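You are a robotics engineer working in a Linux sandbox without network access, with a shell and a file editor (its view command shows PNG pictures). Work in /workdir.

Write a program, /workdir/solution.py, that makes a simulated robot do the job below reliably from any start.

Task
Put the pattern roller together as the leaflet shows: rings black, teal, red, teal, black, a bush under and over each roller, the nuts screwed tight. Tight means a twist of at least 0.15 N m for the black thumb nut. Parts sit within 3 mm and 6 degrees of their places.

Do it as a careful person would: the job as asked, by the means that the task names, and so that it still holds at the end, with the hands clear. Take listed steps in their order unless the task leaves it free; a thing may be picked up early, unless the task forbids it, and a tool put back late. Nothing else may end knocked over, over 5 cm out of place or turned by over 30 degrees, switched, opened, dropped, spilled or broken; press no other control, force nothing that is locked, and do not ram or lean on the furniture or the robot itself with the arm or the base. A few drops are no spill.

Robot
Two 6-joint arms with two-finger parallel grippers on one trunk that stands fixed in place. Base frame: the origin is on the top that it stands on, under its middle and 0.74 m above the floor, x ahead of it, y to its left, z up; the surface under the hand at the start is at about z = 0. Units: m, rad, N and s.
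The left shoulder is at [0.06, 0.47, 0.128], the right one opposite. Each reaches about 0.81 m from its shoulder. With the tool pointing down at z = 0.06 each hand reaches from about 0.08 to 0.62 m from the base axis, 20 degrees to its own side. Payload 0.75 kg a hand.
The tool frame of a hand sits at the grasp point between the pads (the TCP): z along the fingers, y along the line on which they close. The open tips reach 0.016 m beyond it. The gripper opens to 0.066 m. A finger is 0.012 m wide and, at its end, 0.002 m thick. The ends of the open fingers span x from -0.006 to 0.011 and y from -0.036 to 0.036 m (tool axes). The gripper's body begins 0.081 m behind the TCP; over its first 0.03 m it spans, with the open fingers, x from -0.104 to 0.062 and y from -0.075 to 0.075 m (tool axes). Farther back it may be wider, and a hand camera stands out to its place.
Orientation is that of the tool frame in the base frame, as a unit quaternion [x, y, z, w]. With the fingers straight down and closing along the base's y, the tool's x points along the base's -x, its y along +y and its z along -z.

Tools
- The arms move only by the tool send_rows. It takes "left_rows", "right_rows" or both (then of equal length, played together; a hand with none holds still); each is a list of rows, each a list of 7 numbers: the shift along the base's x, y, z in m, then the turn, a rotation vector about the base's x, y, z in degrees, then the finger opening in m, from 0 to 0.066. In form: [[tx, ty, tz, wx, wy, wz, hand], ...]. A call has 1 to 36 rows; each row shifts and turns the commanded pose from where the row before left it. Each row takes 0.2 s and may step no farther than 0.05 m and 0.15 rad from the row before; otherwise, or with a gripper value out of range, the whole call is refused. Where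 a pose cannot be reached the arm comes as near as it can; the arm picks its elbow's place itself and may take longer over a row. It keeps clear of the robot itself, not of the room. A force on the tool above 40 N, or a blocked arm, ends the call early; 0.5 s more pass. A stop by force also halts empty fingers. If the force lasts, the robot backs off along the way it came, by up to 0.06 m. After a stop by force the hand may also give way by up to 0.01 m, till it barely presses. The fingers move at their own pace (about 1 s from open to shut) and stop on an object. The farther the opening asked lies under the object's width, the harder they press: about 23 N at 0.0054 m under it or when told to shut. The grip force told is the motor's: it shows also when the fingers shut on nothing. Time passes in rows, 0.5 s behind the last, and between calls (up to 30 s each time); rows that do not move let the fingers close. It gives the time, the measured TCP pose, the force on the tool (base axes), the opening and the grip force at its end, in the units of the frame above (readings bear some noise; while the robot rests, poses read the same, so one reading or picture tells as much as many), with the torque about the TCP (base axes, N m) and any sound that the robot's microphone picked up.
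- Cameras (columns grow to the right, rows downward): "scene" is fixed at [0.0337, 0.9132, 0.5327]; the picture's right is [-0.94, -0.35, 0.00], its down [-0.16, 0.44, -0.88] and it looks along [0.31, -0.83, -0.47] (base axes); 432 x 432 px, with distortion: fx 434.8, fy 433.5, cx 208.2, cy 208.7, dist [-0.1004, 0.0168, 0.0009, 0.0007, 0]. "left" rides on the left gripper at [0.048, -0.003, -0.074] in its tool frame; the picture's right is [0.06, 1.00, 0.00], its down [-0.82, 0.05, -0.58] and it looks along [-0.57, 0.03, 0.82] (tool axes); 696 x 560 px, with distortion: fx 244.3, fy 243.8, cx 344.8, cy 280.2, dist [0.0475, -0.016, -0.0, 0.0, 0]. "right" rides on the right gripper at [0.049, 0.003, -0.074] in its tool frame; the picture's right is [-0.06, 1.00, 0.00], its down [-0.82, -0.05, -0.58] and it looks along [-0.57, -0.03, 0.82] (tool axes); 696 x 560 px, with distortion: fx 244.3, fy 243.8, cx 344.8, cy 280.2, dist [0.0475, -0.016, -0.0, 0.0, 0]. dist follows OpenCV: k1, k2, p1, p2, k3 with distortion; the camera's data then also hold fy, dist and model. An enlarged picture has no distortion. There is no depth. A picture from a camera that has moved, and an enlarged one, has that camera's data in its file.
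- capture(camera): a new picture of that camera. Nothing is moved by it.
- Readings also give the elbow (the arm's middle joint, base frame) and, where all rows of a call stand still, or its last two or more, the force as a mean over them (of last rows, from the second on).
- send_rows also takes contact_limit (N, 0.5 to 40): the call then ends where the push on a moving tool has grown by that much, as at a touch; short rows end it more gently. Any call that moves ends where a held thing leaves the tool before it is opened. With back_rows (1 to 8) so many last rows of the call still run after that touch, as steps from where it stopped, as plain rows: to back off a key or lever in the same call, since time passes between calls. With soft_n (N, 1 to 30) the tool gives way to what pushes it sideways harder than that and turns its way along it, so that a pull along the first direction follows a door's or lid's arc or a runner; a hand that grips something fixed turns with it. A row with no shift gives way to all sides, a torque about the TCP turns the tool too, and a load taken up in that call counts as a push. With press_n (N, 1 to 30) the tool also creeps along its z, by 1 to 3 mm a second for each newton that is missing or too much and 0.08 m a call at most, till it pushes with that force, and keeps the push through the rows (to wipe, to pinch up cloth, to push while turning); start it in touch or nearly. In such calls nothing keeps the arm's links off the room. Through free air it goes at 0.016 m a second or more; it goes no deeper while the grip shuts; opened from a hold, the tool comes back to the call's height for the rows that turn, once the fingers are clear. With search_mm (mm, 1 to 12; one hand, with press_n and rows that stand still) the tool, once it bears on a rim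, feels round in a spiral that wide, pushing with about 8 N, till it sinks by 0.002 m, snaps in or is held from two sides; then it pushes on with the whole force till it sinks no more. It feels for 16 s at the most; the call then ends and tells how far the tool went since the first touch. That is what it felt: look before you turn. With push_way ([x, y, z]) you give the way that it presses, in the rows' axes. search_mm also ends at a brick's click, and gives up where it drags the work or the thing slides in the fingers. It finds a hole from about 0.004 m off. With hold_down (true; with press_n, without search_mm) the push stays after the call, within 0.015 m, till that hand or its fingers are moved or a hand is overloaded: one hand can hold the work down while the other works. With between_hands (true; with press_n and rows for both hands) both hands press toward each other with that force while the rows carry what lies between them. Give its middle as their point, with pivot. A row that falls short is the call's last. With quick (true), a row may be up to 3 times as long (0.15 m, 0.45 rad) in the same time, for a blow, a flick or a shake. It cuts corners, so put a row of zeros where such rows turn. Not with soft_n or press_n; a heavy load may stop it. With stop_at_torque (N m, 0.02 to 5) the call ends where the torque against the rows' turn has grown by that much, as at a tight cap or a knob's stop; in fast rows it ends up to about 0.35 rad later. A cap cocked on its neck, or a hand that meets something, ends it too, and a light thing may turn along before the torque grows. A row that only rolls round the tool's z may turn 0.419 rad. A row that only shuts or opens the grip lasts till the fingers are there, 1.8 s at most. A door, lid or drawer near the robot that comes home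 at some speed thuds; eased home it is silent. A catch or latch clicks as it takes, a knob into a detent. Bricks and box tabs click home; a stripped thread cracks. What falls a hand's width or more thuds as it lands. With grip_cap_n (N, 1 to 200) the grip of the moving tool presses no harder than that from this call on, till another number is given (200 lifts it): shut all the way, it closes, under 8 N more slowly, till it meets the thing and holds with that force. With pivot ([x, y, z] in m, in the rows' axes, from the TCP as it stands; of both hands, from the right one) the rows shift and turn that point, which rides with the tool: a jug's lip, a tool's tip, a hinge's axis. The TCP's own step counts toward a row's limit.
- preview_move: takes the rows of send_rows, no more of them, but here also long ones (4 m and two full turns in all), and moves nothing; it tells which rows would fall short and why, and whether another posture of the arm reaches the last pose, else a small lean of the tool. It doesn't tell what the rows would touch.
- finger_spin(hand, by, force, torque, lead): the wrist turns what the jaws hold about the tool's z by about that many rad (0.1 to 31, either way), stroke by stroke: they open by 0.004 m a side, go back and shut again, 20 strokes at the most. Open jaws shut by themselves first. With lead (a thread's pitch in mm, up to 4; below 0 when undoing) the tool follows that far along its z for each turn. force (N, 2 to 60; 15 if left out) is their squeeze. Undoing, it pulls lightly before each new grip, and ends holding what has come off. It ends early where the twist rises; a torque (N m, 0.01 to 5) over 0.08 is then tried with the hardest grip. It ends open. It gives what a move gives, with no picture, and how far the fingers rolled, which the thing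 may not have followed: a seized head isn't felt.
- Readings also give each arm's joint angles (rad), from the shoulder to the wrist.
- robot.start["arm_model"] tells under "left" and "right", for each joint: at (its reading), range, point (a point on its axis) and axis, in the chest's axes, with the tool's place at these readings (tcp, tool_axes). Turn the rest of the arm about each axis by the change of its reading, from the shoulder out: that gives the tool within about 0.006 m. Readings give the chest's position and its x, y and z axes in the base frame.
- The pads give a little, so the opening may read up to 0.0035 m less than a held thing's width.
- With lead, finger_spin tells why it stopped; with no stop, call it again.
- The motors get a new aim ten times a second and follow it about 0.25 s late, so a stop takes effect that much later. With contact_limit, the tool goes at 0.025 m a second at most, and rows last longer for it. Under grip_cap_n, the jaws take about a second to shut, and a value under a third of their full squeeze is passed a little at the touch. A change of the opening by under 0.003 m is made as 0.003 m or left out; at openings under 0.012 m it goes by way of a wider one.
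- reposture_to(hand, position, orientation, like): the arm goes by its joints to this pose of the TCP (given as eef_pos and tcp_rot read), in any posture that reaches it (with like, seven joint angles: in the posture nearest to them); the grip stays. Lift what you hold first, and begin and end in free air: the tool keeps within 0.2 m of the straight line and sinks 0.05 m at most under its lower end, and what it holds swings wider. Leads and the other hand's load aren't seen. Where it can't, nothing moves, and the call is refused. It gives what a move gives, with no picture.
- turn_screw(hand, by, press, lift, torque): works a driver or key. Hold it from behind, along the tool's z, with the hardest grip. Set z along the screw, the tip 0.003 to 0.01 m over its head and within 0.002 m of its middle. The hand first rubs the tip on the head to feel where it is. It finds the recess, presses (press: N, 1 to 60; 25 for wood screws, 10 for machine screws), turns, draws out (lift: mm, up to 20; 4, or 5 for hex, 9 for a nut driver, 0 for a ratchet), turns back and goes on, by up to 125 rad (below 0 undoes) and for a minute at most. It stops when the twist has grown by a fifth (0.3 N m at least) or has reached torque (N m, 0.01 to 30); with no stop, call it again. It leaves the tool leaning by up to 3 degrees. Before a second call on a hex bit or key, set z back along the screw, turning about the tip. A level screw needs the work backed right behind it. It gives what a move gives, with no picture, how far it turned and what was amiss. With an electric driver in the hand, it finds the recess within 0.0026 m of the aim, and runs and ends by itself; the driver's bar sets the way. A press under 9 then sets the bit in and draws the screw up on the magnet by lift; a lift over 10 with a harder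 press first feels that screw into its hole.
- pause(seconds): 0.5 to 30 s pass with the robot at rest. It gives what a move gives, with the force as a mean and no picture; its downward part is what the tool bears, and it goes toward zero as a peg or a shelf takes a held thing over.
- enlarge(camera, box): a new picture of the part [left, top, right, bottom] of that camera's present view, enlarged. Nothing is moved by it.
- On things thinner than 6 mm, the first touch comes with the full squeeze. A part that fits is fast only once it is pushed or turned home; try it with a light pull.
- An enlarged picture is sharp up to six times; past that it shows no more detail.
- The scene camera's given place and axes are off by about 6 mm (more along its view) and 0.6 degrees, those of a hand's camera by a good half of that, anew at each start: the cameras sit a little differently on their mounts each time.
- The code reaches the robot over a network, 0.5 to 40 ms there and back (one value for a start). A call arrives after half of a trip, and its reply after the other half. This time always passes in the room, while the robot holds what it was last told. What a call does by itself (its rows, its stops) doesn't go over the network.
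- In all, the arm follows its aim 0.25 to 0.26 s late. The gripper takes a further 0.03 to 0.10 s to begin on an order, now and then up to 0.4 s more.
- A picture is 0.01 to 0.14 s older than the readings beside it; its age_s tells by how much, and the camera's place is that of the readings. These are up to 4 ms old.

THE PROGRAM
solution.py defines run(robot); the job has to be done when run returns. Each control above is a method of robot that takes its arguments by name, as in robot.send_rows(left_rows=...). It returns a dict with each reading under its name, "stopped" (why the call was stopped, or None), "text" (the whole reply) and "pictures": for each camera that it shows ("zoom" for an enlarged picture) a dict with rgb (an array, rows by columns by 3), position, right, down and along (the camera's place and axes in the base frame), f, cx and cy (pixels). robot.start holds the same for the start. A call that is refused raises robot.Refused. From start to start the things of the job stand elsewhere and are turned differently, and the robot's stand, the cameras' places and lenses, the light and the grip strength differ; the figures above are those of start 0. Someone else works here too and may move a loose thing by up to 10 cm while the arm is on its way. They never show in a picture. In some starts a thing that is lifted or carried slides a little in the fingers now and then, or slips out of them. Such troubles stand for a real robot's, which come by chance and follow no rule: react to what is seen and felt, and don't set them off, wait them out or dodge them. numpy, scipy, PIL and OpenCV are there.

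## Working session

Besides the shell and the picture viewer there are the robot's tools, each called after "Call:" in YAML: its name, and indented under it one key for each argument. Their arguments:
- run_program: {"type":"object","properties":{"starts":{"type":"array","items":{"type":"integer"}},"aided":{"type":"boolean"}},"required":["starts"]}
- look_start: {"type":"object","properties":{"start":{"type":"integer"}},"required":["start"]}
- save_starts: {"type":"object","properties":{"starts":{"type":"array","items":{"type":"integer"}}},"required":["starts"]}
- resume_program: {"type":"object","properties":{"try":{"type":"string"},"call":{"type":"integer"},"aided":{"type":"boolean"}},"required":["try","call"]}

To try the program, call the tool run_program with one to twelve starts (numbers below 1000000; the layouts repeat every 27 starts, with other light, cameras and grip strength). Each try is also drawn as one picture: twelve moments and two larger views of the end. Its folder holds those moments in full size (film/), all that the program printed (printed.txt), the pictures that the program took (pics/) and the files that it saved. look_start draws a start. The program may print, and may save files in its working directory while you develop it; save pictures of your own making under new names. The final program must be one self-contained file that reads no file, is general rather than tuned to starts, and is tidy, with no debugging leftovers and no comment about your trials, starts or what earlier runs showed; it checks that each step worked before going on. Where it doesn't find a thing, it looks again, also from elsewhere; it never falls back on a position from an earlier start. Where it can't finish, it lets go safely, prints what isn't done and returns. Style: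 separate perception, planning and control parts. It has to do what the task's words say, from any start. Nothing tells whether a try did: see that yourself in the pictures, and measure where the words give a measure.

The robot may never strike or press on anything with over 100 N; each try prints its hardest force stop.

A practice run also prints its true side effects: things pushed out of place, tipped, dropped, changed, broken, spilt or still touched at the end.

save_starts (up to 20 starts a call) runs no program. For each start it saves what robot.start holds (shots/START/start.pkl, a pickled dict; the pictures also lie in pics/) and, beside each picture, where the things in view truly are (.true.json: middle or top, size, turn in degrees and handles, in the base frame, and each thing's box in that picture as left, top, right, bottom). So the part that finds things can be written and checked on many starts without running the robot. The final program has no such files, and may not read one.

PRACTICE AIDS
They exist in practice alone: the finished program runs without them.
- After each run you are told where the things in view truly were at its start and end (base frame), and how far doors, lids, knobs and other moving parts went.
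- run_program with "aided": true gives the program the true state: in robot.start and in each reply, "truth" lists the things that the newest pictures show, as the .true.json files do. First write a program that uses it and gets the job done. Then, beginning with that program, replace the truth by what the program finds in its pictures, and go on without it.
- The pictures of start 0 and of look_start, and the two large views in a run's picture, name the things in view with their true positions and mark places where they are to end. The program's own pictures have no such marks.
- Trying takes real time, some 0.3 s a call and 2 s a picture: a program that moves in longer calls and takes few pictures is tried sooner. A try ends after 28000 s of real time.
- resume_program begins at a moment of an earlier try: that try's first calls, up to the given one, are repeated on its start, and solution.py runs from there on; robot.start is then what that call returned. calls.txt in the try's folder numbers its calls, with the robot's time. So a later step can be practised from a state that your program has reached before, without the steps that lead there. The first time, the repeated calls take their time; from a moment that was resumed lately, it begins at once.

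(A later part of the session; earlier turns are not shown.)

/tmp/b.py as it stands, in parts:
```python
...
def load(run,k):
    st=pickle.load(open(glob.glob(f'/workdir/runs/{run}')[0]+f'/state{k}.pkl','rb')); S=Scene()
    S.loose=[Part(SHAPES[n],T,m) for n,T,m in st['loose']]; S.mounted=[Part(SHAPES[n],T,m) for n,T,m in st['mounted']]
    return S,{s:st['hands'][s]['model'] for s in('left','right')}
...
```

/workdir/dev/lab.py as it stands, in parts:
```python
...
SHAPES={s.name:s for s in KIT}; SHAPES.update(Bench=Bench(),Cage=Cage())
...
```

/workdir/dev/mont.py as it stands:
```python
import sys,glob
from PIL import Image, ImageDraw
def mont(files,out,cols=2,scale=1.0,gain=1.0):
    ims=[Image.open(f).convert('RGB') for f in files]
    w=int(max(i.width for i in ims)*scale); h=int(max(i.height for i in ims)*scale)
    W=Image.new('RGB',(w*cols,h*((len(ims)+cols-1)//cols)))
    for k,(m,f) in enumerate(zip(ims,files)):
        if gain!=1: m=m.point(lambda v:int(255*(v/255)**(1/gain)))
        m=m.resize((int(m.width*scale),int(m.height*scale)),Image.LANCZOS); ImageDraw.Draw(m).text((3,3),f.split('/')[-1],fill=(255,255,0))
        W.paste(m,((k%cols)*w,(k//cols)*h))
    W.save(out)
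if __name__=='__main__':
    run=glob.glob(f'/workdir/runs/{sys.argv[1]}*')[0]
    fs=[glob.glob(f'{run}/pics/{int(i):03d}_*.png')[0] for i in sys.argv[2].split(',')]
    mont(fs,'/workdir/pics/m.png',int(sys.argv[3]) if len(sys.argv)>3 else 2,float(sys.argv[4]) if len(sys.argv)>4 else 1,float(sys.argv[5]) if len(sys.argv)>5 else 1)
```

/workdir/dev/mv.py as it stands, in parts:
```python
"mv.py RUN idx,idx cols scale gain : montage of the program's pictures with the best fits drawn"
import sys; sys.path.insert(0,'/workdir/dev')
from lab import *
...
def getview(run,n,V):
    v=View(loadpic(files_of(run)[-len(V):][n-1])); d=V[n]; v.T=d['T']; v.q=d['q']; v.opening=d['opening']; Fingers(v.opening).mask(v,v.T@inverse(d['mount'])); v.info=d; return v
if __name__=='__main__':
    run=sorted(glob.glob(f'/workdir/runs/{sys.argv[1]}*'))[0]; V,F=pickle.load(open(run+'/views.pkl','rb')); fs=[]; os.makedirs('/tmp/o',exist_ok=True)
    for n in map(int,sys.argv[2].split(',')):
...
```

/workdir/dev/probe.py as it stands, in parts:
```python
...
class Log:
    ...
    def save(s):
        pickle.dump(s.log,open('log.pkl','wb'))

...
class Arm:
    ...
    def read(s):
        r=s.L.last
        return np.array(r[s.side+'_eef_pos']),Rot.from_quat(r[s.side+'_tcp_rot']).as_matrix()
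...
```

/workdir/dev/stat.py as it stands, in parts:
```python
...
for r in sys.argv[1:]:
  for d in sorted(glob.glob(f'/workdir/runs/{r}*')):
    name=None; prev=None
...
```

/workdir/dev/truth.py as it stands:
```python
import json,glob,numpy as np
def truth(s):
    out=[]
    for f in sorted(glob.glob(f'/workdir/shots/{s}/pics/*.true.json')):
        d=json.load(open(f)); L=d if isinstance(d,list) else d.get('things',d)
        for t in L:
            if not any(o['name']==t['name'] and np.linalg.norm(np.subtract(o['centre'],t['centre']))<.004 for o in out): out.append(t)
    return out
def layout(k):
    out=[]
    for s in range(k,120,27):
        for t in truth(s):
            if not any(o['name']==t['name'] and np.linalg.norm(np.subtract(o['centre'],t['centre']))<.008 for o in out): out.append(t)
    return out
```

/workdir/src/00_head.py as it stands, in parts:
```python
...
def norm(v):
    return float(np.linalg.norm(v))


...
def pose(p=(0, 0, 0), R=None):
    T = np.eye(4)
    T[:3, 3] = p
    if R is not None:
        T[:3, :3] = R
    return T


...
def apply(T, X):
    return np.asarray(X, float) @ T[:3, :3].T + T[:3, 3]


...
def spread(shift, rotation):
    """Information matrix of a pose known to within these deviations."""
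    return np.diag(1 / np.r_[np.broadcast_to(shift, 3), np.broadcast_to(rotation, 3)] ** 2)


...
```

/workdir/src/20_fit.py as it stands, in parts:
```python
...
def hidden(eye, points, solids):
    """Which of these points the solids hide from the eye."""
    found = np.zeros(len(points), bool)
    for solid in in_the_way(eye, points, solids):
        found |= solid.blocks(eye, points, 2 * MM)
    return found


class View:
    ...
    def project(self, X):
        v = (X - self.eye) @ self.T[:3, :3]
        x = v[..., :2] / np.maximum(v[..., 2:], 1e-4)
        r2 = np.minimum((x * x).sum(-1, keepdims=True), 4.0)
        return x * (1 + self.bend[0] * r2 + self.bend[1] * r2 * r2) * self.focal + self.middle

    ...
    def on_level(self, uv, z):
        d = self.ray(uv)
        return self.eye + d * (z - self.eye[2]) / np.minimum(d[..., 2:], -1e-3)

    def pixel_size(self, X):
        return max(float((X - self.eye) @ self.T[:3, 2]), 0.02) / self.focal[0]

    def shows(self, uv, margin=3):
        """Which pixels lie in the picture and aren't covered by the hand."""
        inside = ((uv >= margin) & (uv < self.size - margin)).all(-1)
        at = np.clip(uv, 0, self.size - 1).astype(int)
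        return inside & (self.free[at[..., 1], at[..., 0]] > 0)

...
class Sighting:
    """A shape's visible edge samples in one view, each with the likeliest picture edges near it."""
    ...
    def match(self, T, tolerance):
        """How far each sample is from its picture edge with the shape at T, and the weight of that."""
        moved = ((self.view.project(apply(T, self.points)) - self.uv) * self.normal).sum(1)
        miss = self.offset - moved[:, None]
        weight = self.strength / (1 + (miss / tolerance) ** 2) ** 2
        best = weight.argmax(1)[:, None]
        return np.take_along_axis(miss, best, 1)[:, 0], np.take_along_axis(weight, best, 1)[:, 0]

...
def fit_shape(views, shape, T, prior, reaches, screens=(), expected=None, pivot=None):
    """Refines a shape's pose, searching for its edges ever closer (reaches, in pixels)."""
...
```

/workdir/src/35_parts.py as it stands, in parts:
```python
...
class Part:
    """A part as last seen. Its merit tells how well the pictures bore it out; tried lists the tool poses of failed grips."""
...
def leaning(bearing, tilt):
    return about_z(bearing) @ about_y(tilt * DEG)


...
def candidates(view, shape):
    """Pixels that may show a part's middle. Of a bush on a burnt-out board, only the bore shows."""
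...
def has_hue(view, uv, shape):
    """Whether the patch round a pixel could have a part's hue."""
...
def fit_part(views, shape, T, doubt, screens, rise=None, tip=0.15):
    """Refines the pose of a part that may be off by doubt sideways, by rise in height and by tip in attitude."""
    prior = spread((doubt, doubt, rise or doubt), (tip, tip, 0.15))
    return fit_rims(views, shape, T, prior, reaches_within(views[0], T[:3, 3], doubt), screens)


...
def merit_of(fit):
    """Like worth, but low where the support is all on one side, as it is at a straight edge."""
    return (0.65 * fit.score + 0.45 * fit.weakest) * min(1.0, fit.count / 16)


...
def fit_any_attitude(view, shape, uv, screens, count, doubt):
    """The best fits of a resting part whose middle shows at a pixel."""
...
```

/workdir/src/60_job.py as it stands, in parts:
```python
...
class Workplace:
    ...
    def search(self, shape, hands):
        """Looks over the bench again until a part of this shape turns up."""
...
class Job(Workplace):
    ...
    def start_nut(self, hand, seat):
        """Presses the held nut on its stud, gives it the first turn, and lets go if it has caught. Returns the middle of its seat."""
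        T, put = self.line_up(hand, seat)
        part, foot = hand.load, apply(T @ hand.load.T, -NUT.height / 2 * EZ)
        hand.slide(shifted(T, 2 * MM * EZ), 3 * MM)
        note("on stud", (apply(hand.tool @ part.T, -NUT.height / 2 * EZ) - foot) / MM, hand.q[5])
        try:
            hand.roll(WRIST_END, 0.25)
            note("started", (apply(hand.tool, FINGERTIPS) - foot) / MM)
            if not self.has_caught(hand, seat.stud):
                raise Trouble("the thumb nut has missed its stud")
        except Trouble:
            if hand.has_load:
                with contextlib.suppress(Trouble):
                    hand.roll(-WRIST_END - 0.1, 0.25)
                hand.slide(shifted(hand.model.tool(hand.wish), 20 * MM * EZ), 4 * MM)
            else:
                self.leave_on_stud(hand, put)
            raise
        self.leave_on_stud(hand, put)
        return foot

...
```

View /workdir/pics/m.png

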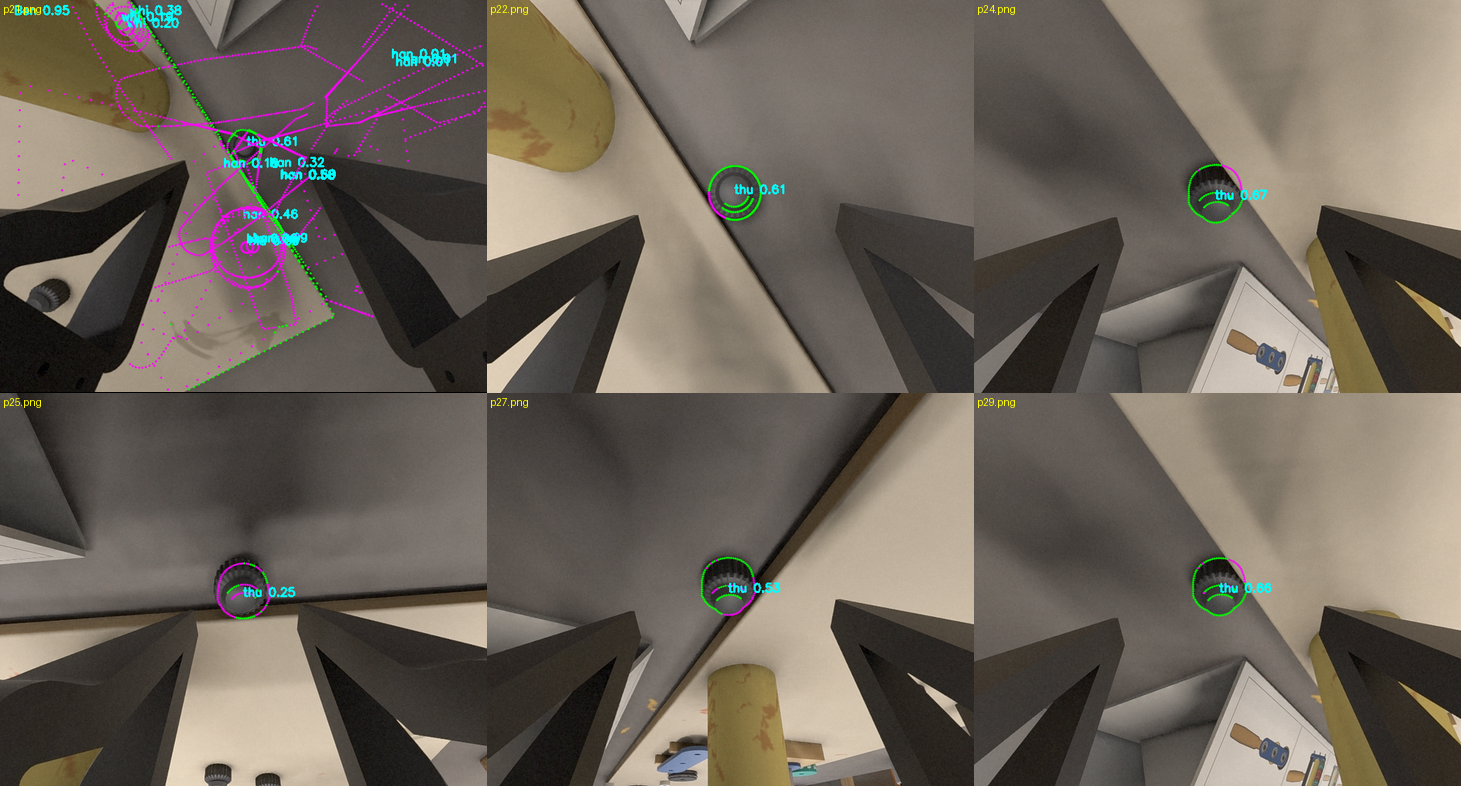

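```bash
cd /workdir && cat > dev/zoomfit.py <<'E'
"zoomfit.py RUN:n RUN:n ... : crops round the nut, with and without the fit"
import sys; sys.path.insert(0,'/workdir/dev')
from mv import *
tiles=[]
for a in sys.argv[1:]:
    r,n=a.split(':'); n=int(n); run=sorted(glob.glob(f'/workdir/runs/{r}*'))[0]; V,F=pickle.load(open(run+'/views.pkl','rb')); v=getview(run,n,V)
    fits=sorted([x for k,x in F.get(n,{}).items() if k[0]=='thumb nut'],key=lambda x:-x[0]); sc,c,T,T0=fits[0]; T=v.T@T
    u=v.project(T[:3,3]); h=int(24*MM/v.pixel_size(T[:3,3])); img=(255*(v.rgb/255)**.5).astype(np.uint8)
    crop=cv2.resize(cv2.getRectSubPix(img,(2*h,2*h),tuple(map(float,u))),(360,360),interpolation=cv2.INTER_CUBIC); over=crop.copy()
    s=Sighting(v,NUT,T,3,()); m,w=s.match(T,2.0)
    for p,ww in zip(s.uv,w): cv2.circle(over,tuple(np.round(((p-u)*180/h+180)*16).astype(int)),24,(0,255,0) if ww>.3 else (255,0,255),-1,cv2.LINE_AA,4)
    cv2.putText(over,'%s %.2f'%(a[4:],sc),(5,20),0,.6,(255,255,0),2); tiles.append(np.vstack([crop,over]))
Image.fromarray(np.hstack(tiles)).save('/workdir/pics/z.png')
E
python dev/zoomfit.py 036_start183:25 036_start183:27 036_start102:24 036_start102:35; python dev/mv.py 036_start185 17,18,19,20,21,22 3 0.7
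```

```text
(no output)
```

View /workdir/pics/z.png

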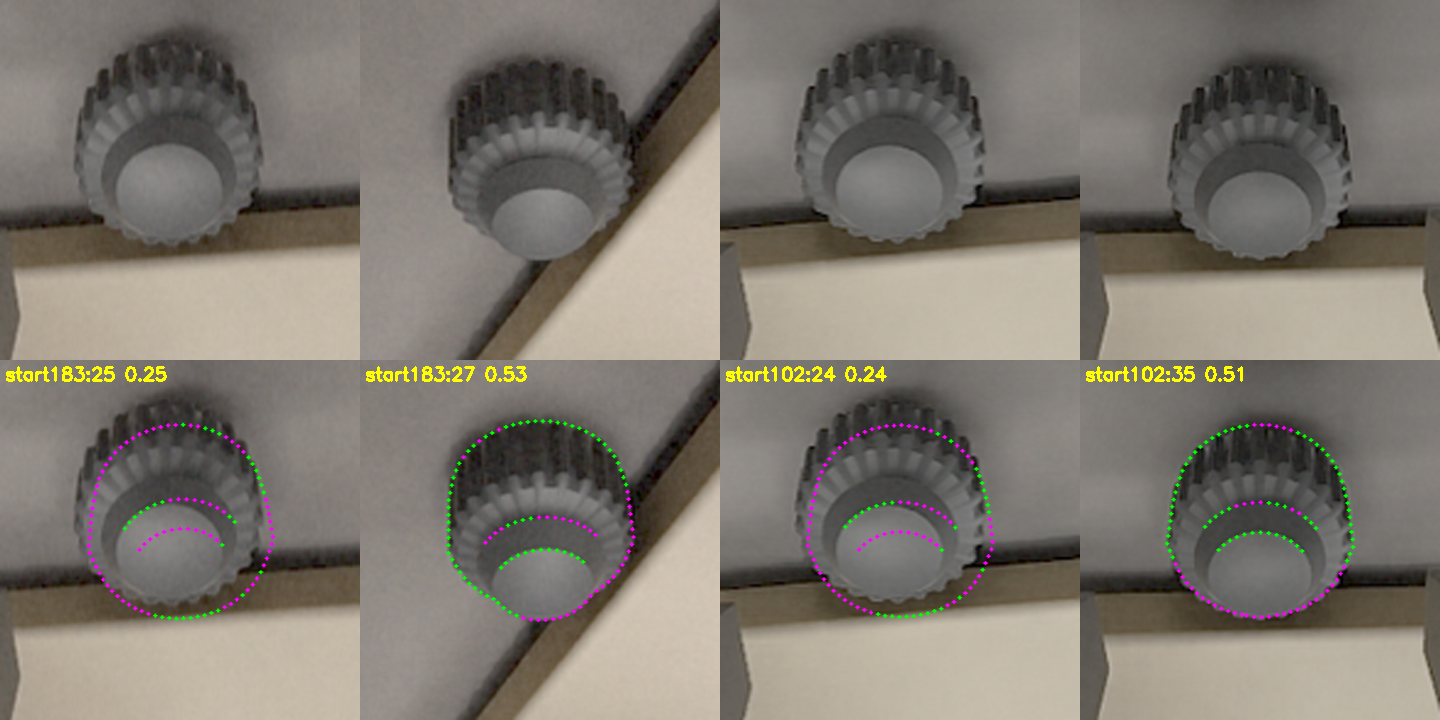

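View /workdir/pics/m.png

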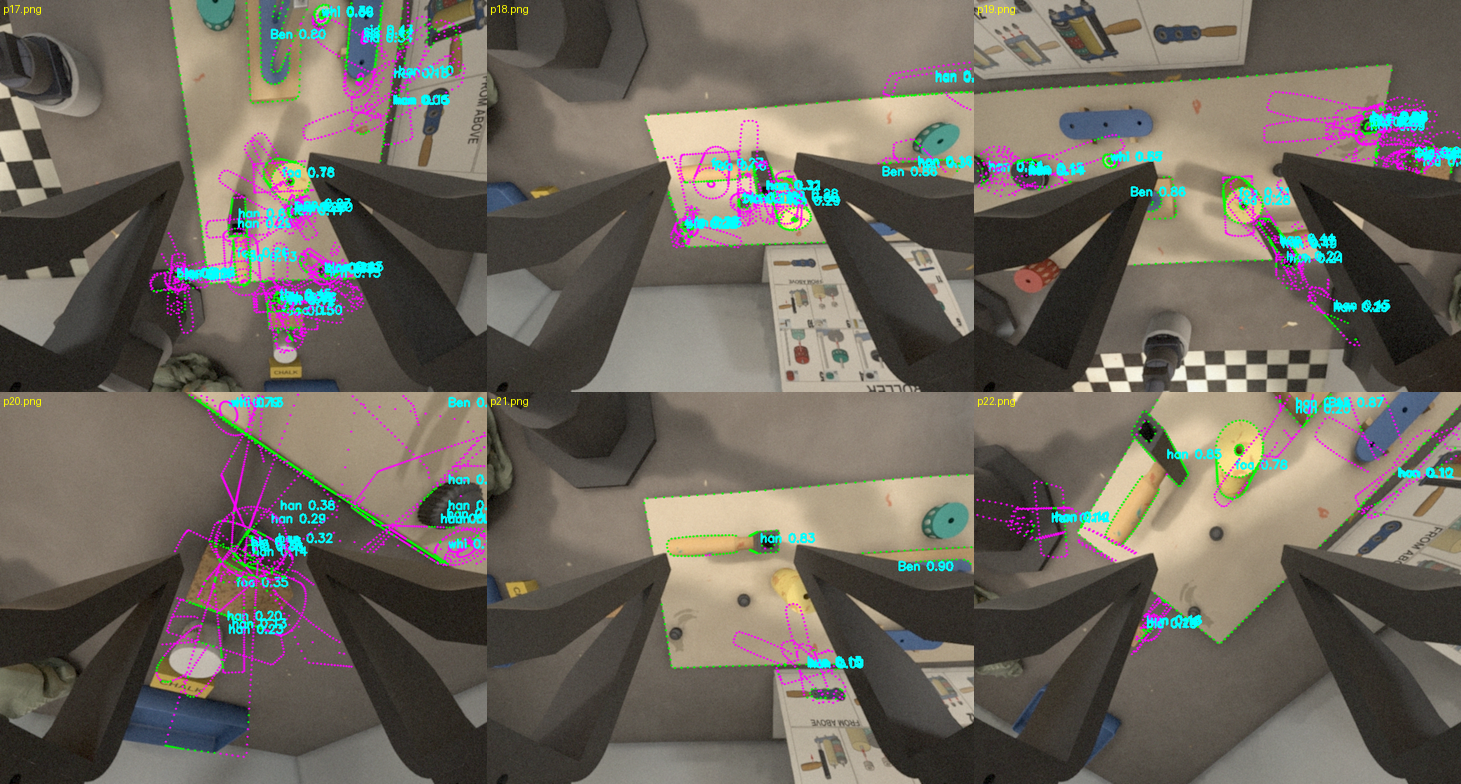

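```bash
cd /workdir && cat > dev/rawcrop.py <<'E'
"rawcrop.py RUN x,y,z(mm) : crops round a place in all views that show it"
import sys; sys.path.insert(0,'/workdir/dev')
from mv import *
X=np.array(eval(sys.argv[1]))*MM; tiles=[]
for r in sys.argv[2:]:
  run=sorted(glob.glob(f'/workdir/runs/{r}*'))[0]; V,F=pickle.load(open(run+'/views.pkl','rb')); k=0
  for n in V:
    v=getview(run,n,V); u=v.project(X)
    if not v.shows(u,10) or norm(X-v.eye)>.45: continue
    h=int(40*MM/v.pixel_size(X)); img=(255*(v.rgb/255)**.7).astype(np.uint8)
    crop=cv2.resize(cv2.getRectSubPix(img,(2*h,2*h),tuple(map(float,u))),(200,200),interpolation=cv2.INTER_CUBIC)
    c=[cv for cv in candidates(v,NUT) if norm(cv-u)*v.pixel_size(X)<.012]
    fits=[x[0] for k,x in F.get(n,{}).items() if k[0]=='thumb nut' and norm((v.T@x[2])[:3,3]-X)<.012]
    cv2.putText(crop,'%d %.1fmm c%d %.2f'%(n,v.pixel_size(X)*1e3,len(c),max(fits,default=0)),(3,14),0,.45,(255,255,0),1); tiles.append(crop); k+=1
    if k>=14: break
while len(tiles)%7: tiles.append(0*tiles[0])
Image.fromarray(np.vstack([np.hstack(tiles[i:i+7]) for i in range(0,len(tiles),7)])).save('/workdir/pics/z.png')
E
python dev/rawcrop.py 7,-489,12 036_start185 036_start104
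```

```text
(no output)
```

View /workdir/pics/z.png

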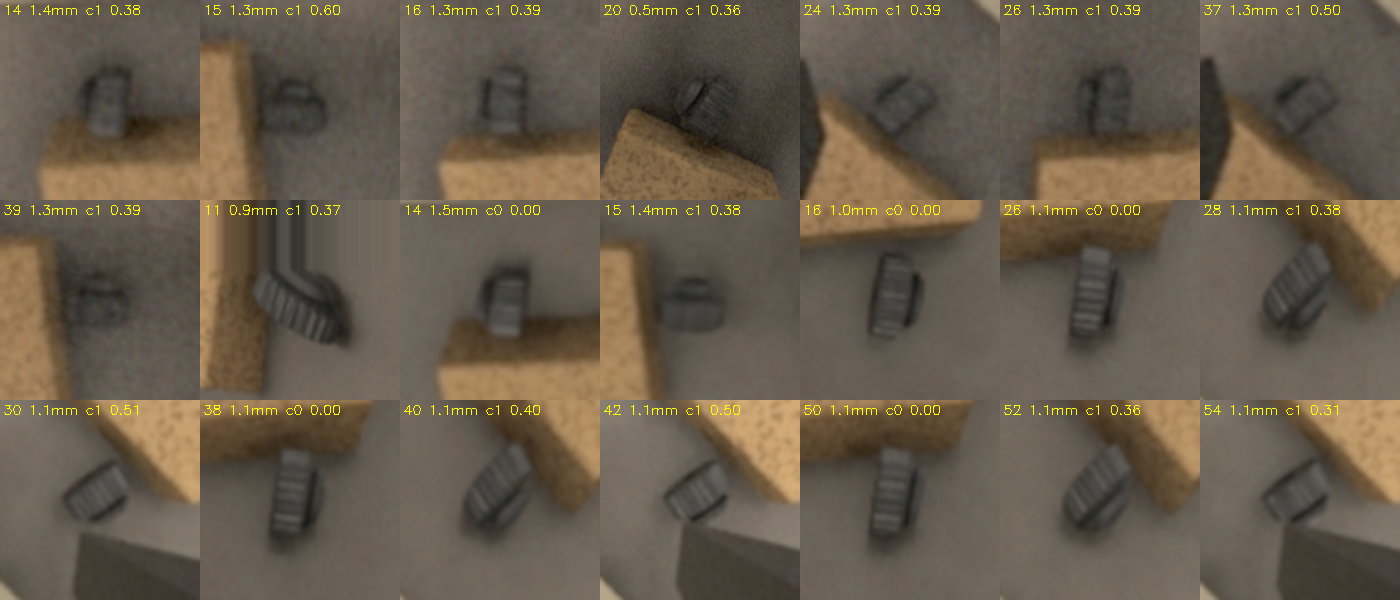

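```bash
cd /workdir && mkdir -p data && cat > dev/nutset.py <<'E'
"collects views of the odd nuts (before they were moved) with their true poses"
import sys,re; sys.path.insert(0,'/workdir/dev')
from mv import *
from truth import layout
def build(runs):
    out=[]
    for run in runs:
        start=int(run.split('start')[1]); k=start%27; off=np.array([.344,.026,0]) if k==8 else np.array([.33,.04,0])
        V,F=pickle.load(open(run+'/views.pkl','rb')); log=open(run+'/out.txt').read()
        m=re.search(r' p(\d+) grip',log); last=int(m.group(1)) if m else max(V)
        st=pickle.load(open(run+'/state0.pkl','rb')); others=[Part(SHAPES[n],T,mm) for n,T,mm in st['loose']+st['mounted'] if n!='thumb nut']
        views={n:getview(run,n,V) for n in V if n<=last and V[n]['side']=='right'}
        nuts=[(np.array(t['centre'])-off,t['tilt']) for t in layout(k) if t['name']=='black thumb nut']
        screens=[LEAFLET,JIG,*POSTS,*[s for p in others for s in p.solids]]
        out.append(dict(run=run,views=views,nuts=nuts,screens=screens,others=others))
    return out
if __name__=='__main__':
    D=build(sorted(glob.glob('/workdir/runs/036_*')))
    for d in D:
        d['poses']=[]
        for c,tl in d['nuts']:
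            vs=sorted([v for v in d['views'].values() if v.shows(v.project(c),15) and norm(c-v.eye)<.45 and not hidden(v.eye,c[None],d['screens'])[0]],key=lambda v:v.pixel_size(c))[:4]
            best=max((fit_shape(vs,NUT,pose(c+1*MM*EZ,leaning(b*DEG,tl)),spread(1.5*MM,.1),[4,3],d['screens']) for b in (range(0,360,15) if tl>10 else [0])),key=lambda f:f.score)
            d['poses'].append(pose(c+1*MM*EZ,best.T[:3,:3] if tl>10 else np.eye(3))); print(d['run'][-8:],c*1e3,tl,'%.2f'%best.score,best.T[:3,2]*10,(best.T[:3,3]-c)*1e3)
        for v in d['views'].values(): v.log=None
    pickle.dump([{**d,'views':{n:v.__dict__ for n,v in d['views'].items()},'screens':None,'others':[(p.shape.name,p.T) for p in d['others']]} for d in D],open('/workdir/data/nutset.pkl','wb'))
E
time python dev/nutset.py; ls -la data
```

```text
start102 [  -5. -291.   24.] 0 0.78 [ 0.1  0.1 10. ] [-0.7 -0.3  0.5]
start102 [  20. -245.   24.] 0 0.74 [-0.1  0.1 10. ] [-0.6 -0.   0.7]
start102 [ 198. -278.   10.] 0 0.42 [-0.1 -0.2 10. ] [ 0.5 -0.3  2.1]
start103 [ 180. -325.   24.] 0 0.89 [ 0.2  0.2 10. ] [-0.1 -0.7  0.7]
start103 [-110. -128.   24.] 0 0.66 [-0.1 -0.1 10. ] [ 0.1 -0.9  1.4]
start103 [-179. -156.   10.] 145 0.62 [ 2.4 -5.2 -8.2] [ 0.5 -1.   1.2]
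start104 [ 101. -418.   24.] 0 0.93 [-0.5 -0.1 10. ] [-0.7 -0.4  1. ]
start104 [   7. -489.   12.] 90 0.60 [-9.7  2.   1.1] [ 1.1 -0.3  0.4]
start104 [  38. -281.   24.] 0 0.90 [-0.1  0.5 10. ] [-0.  -0.4  0.5]
start133 [ 133. -280.   24.] 0 0.86 [ 0.   0.5 10. ] [ 0.3 -1.1  0.6]
start133 [-181. -316.   10.] 145 0.64 [-5.8  0.5 -8.2] [ 0.7 -1.2  0.7]
start133 [   8. -284.   24.] 0 0.91 [-0.1  0.3 10. ] [ 0.2 -0.8  0.5]
start183 [  -5. -291.   24.] 0 0.79 [ 0.1  0.3 10. ] [-0.6 -0.4 -0.1]
start183 [  20. -245.   24.] 0 0.84 [-0.   0.2 10. ] [-0.  -1.3  1.3]
start183 [ 198. -278.   10.] 0 0.48 [-0.2  0.1 10. ] [0.5 0.  1.2]
start185 [ 101. -418.   24.] 0 0.67 [-0.1 -0.1 10. ] [ 0.  -0.6  1.5]
start185 [   7. -489.   12.] 90 0.43 [-9.8  2.1  0.2] [ 1.  -0.3 -0.2]
start185 [  38. -281.   24.] 0 0.84 [ 0.2 -0.1 10. ] [-0.1 -0.1  1.2]
start196 [ 226. -318.   10.] 144 0.66 [-4.5 -3.4 -8.2] [ 0.2 -0.1  1.5]
start196 [ -42. -193.   24.] 0 0.79 [-0.1  0.1 10. ] [-1.  -0.4 -1.3]
start196 [  88. -399.   24.] 0 0.85 [ 0.2 -0.  10. ] [-0.2 -0.4  0.6]
_start84 [ 145. -359.   24.] 0 0.83 [-0.1 -0.  10. ] [-0.3  0.1  2. ]
_start84 [-134. -295.   24.] 0 0.83 [ 0.3 -0.1 10. ] [-0.  -0.4  0.2]
_start84 [-201. -187.   12.] 90 0.65 [ 6.6 -7.5 -0.3] [ 1.  -1.3  0.2]
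_start85 [ 227. -418.   10.] 133 0.42 [-7.   3.2 -6.4] [-0.2 -0.9  1.2]
_start85 [  64. -466.   10.] 0 0.57 [-0.1  0.1 10. ] [0.9 0.3 2.1]
_start85 [  -1. -248.   24.] 0 0.74 [-0.7  0.4 10. ] [-0.4 -1.   1.7]
_start87 [  90. -353.   24.] 0 0.88 [ 0.1  0.3 10. ] [-0.5 -0.6  0.3]
_start87 [-161. -246.   10.] 0 0.45 [ 0.  -0.1 10. ] [ 0.5 -1.   0.5]
_start87 [ 241. -416.   12.] 90 0.52 [-6.6  7.5  0.2] [-0.5 -0.2  1.1]
_start94 [ 162. -400.   24.] 0 0.89 [ 0.5  0.1 10. ] [ 0.3 -0.6  0.6]
_start94 [ -12. -477.   10.] 144 0.58 [-4.8 -3.1 -8.2] [ 0.6 -0.1  0.1]
_start94 [ -84. -203.   24.] 0 0.89 [-0.2  0.2 10. ] [-0.9 -1.  -0.5]
_start98 [ 177. -431.   24.] 0 0.72 [ 0.   0.1 10. ] [-0.4  0.1  1.6]
_start98 [  84. -338.   24.] 0 0.70 [-0.1  0.1 10. ] [-0.5 -0.   1.3]
_start98 [-199.  -51.   12.] 90 0.69 [ 9.9 -1.6 -0. ] [ 0.5 -0.3  1.4]
total 343100
drwxr-xr-x 2 agent agent      4096 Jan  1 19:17 .
drwxr-xr-x 9 agent agent      4096 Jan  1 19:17 ..
-rw-r--r-- 1 agent agent 351325569 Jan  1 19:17 nutset.pkl
real	0m10.916s
user	0m8.878s
sys	0m1.723s
```

```bash
cd /workdir && python - <<'E'
import pickle
D=pickle.load(open('data/nutset.pkl','rb')); pickle.dump({d['run']:d['poses'] for d in D},open('data/nutposes.pkl','wb'))
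E
rm data/nutset.pkl; cat > dev/nuteval.py <<'E'
import sys; sys.path.insert(0,'/workdir/dev')
import lab
from nutset import *
POSES=pickle.load(open('/workdir/data/nutposes.pkl','rb'))
base_edges=Nut.edges
def with_cue(cue):
    def edges(self,eye,step):
        rows=base_edges(self,eye,step); dark=rows[:,9:].any(1); rows[dark,9:]=cue; return rows
    return edges
VAR={'dark':(base_edges,.1),'any':(with_cue(ANY),.1),'blue.5':(with_cue((-.8,-.4,.2)),.1),'blue1':(with_cue((-1.3,-.4,.7)),.1),'blue2':(with_cue((-2.3,-.4,1.7)),.1),'dark.06':(base_edges,.06)}
res={k:dict(far=[],near=[],ph=[]) for k in VAR}
for run in sorted(POSES):
    d=build([run])[0]; line=''
    items=[]; ph=[]
    for T in POSES[run]:
        if T[2,3]>.019: continue
        for n,v in d['views'].items():
            if v.shows(v.project(apply(T,NUT.corners)),4).all() and norm(T[:3,3]-v.eye)<.4 and not hidden(v.eye,T[None,:3,3],d['screens'])[0]: items.append((v,T))
    for n,v in list(d['views'].items())[:10]:
        for uv in candidates(v,NUT):
            X=v.on_level(uv,.02)
            if norm(X-v.eye)<.5 and all(norm(v.project(T[:3,3])-uv)*v.pixel_size(X)>.02 for T in POSES[run]) and not hidden(v.eye,X[None],d['screens'])[0] and has_hue(v,uv,NUT): ph.append((v,uv))
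    for k,(e,c) in VAR.items():
        Nut.edges=e; Nut.contrast=c; far=[];near=[]
        for v,T in items:
            f=fit_part([v],NUT,T,1.5*MM,d['screens'],tip=.05); (near if v.pixel_size(T[:3,3])<.6*MM else far).append(merit_of(f))
        p=[max([merit_of(f) for f in fit_any_attitude(v,NUT,uv,d['screens'],4,4*MM)],default=0) for v,uv in ph]
        res[k]['far']+=far; res[k]['near']+=near; res[k]['ph']+=p
        line+=' | %s %.2f %.2f ph%.2f'%(k,np.mean(far),np.mean(near) if near else 0,max(p,default=0))
    print(run[-8:],len(items),len(ph),line,flush=True)
for k,r in res.items(): print(k,*['%s %s'%(a,(np.percentile(b,(5,25,50,75,95))*100).round()) for a,b in r.items()])
E
time python dev/nuteval.py
```

```text
start102 19 8  | dark 0.63 0.46 ph0.64 | any 0.64 0.73 ph0.64 | blue.5 0.63 0.47 ph0.65 | blue1 0.62 0.48 ph0.65 | blue2 0.61 0.51 ph0.66 | dark.06 0.65 0.50 ph0.66
start103 9 9  | dark 0.85 0.72 ph0.51 | any 0.85 0.74 ph0.52 | blue.5 0.85 0.75 ph0.54 | blue1 0.86 0.77 ph0.54 | blue2 0.85 0.79 ph0.51 | dark.06 0.77 0.81 ph0.53
start104 10 3  | dark 0.41 0.00 ph0.44 | any 0.62 0.00 ph0.40 | blue.5 0.45 0.00 ph0.45 | blue1 0.49 0.00 ph0.41 | blue2 0.59 0.00 ph0.43 | dark.06 0.49 0.00 ph0.51
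start133 18 8  | dark 0.74 0.76 ph0.50 | any 0.76 0.75 ph0.51 | blue.5 0.75 0.77 ph0.49 | blue1 0.77 0.78 ph0.49 | blue2 0.77 0.79 ph0.49 | dark.06 0.80 0.83 ph0.55
start183 18 7  | dark 0.60 0.48 ph0.69 | any 0.60 0.70 ph0.69 | blue.5 0.59 0.49 ph0.70 | blue1 0.59 0.50 ph0.71 | blue2 0.58 0.51 ph0.74 | dark.06 0.62 0.52 ph0.72
start185 8 4  | dark 0.46 0.17 ph0.39 | any 0.63 0.43 ph0.41 | blue.5 0.49 0.23 ph0.40 | blue1 0.51 0.30 ph0.40 | blue2 0.60 0.36 ph0.39 | dark.06 0.55 0.25 ph0.46
start196 9 4  | dark 0.61 0.75 ph0.60 | any 0.61 0.77 ph0.60 | blue.5 0.61 0.76 ph0.62 | blue1 0.61 0.77 ph0.61 | blue2 0.61 0.79 ph0.57 | dark.06 0.66 0.81 ph0.62
_start84 7 6  | dark 0.86 0.78 ph0.43 | any 0.87 0.79 ph0.39 | blue.5 0.86 0.80 ph0.36 | blue1 0.88 0.81 ph0.31 | blue2 0.89 0.83 ph0.37 | dark.06 0.92 0.86 ph0.53
_start85 11 6  | dark 0.73 0.60 ph0.47 | any 0.74 0.64 ph0.46 | blue.5 0.75 0.61 ph0.45 | blue1 0.76 0.63 ph0.45 | blue2 0.78 0.68 ph0.46 | dark.06 0.79 0.67 ph0.52
_start87 12 6  | dark 0.54 0.45 ph0.51 | any 0.55 0.58 ph0.57 | blue.5 0.55 0.51 ph0.52 | blue1 0.56 0.54 ph0.53 | blue2 0.57 0.57 ph0.51 | dark.06 0.60 0.55 ph0.56
_start94 8 7  | dark 0.77 0.69 ph0.48 | any 0.79 0.74 ph0.49 | blue.5 0.79 0.69 ph0.51 | blue1 0.79 0.70 ph0.50 | blue2 0.81 0.71 ph0.54 | dark.06 0.83 0.76 ph0.51
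_start98 8 16  | dark 0.91 0.79 ph0.50 | any 0.91 0.80 ph0.50 | blue.5 0.90 0.78 ph0.50 | blue1 0.90 0.77 ph0.43 | blue2 0.90 0.73 ph0.48 | dark.06 0.95 0.87 ph0.60
dark far [33. 49. 63. 84. 90.] near [34. 42. 60. 76. 89.] ph [13. 22. 26. 39. 51.]
any far [50. 63. 67. 84. 91.] near [53. 61. 72. 79. 90.] ph [13. 25. 31. 40. 55.]
blue.5 far [37. 52. 64. 84. 91.] near [35. 43. 62. 78. 89.] ph [12. 20. 25. 38. 53.]
blue1 far [41. 53. 64. 85. 91.] near [35. 43. 64. 79. 90.] ph [12. 19. 23. 38. 53.]
blue2 far [49. 60. 66. 86. 90.] near [38. 48. 64. 80. 90.] ph [10. 16. 23. 38. 52.]
dark.06 far [37. 56. 67. 87. 96.] near [37. 48. 65. 83. 93.] ph [19. 31. 37. 46. 56.]
real	0m58.314s
user	0m57.832s
sys	0m0.216s
```

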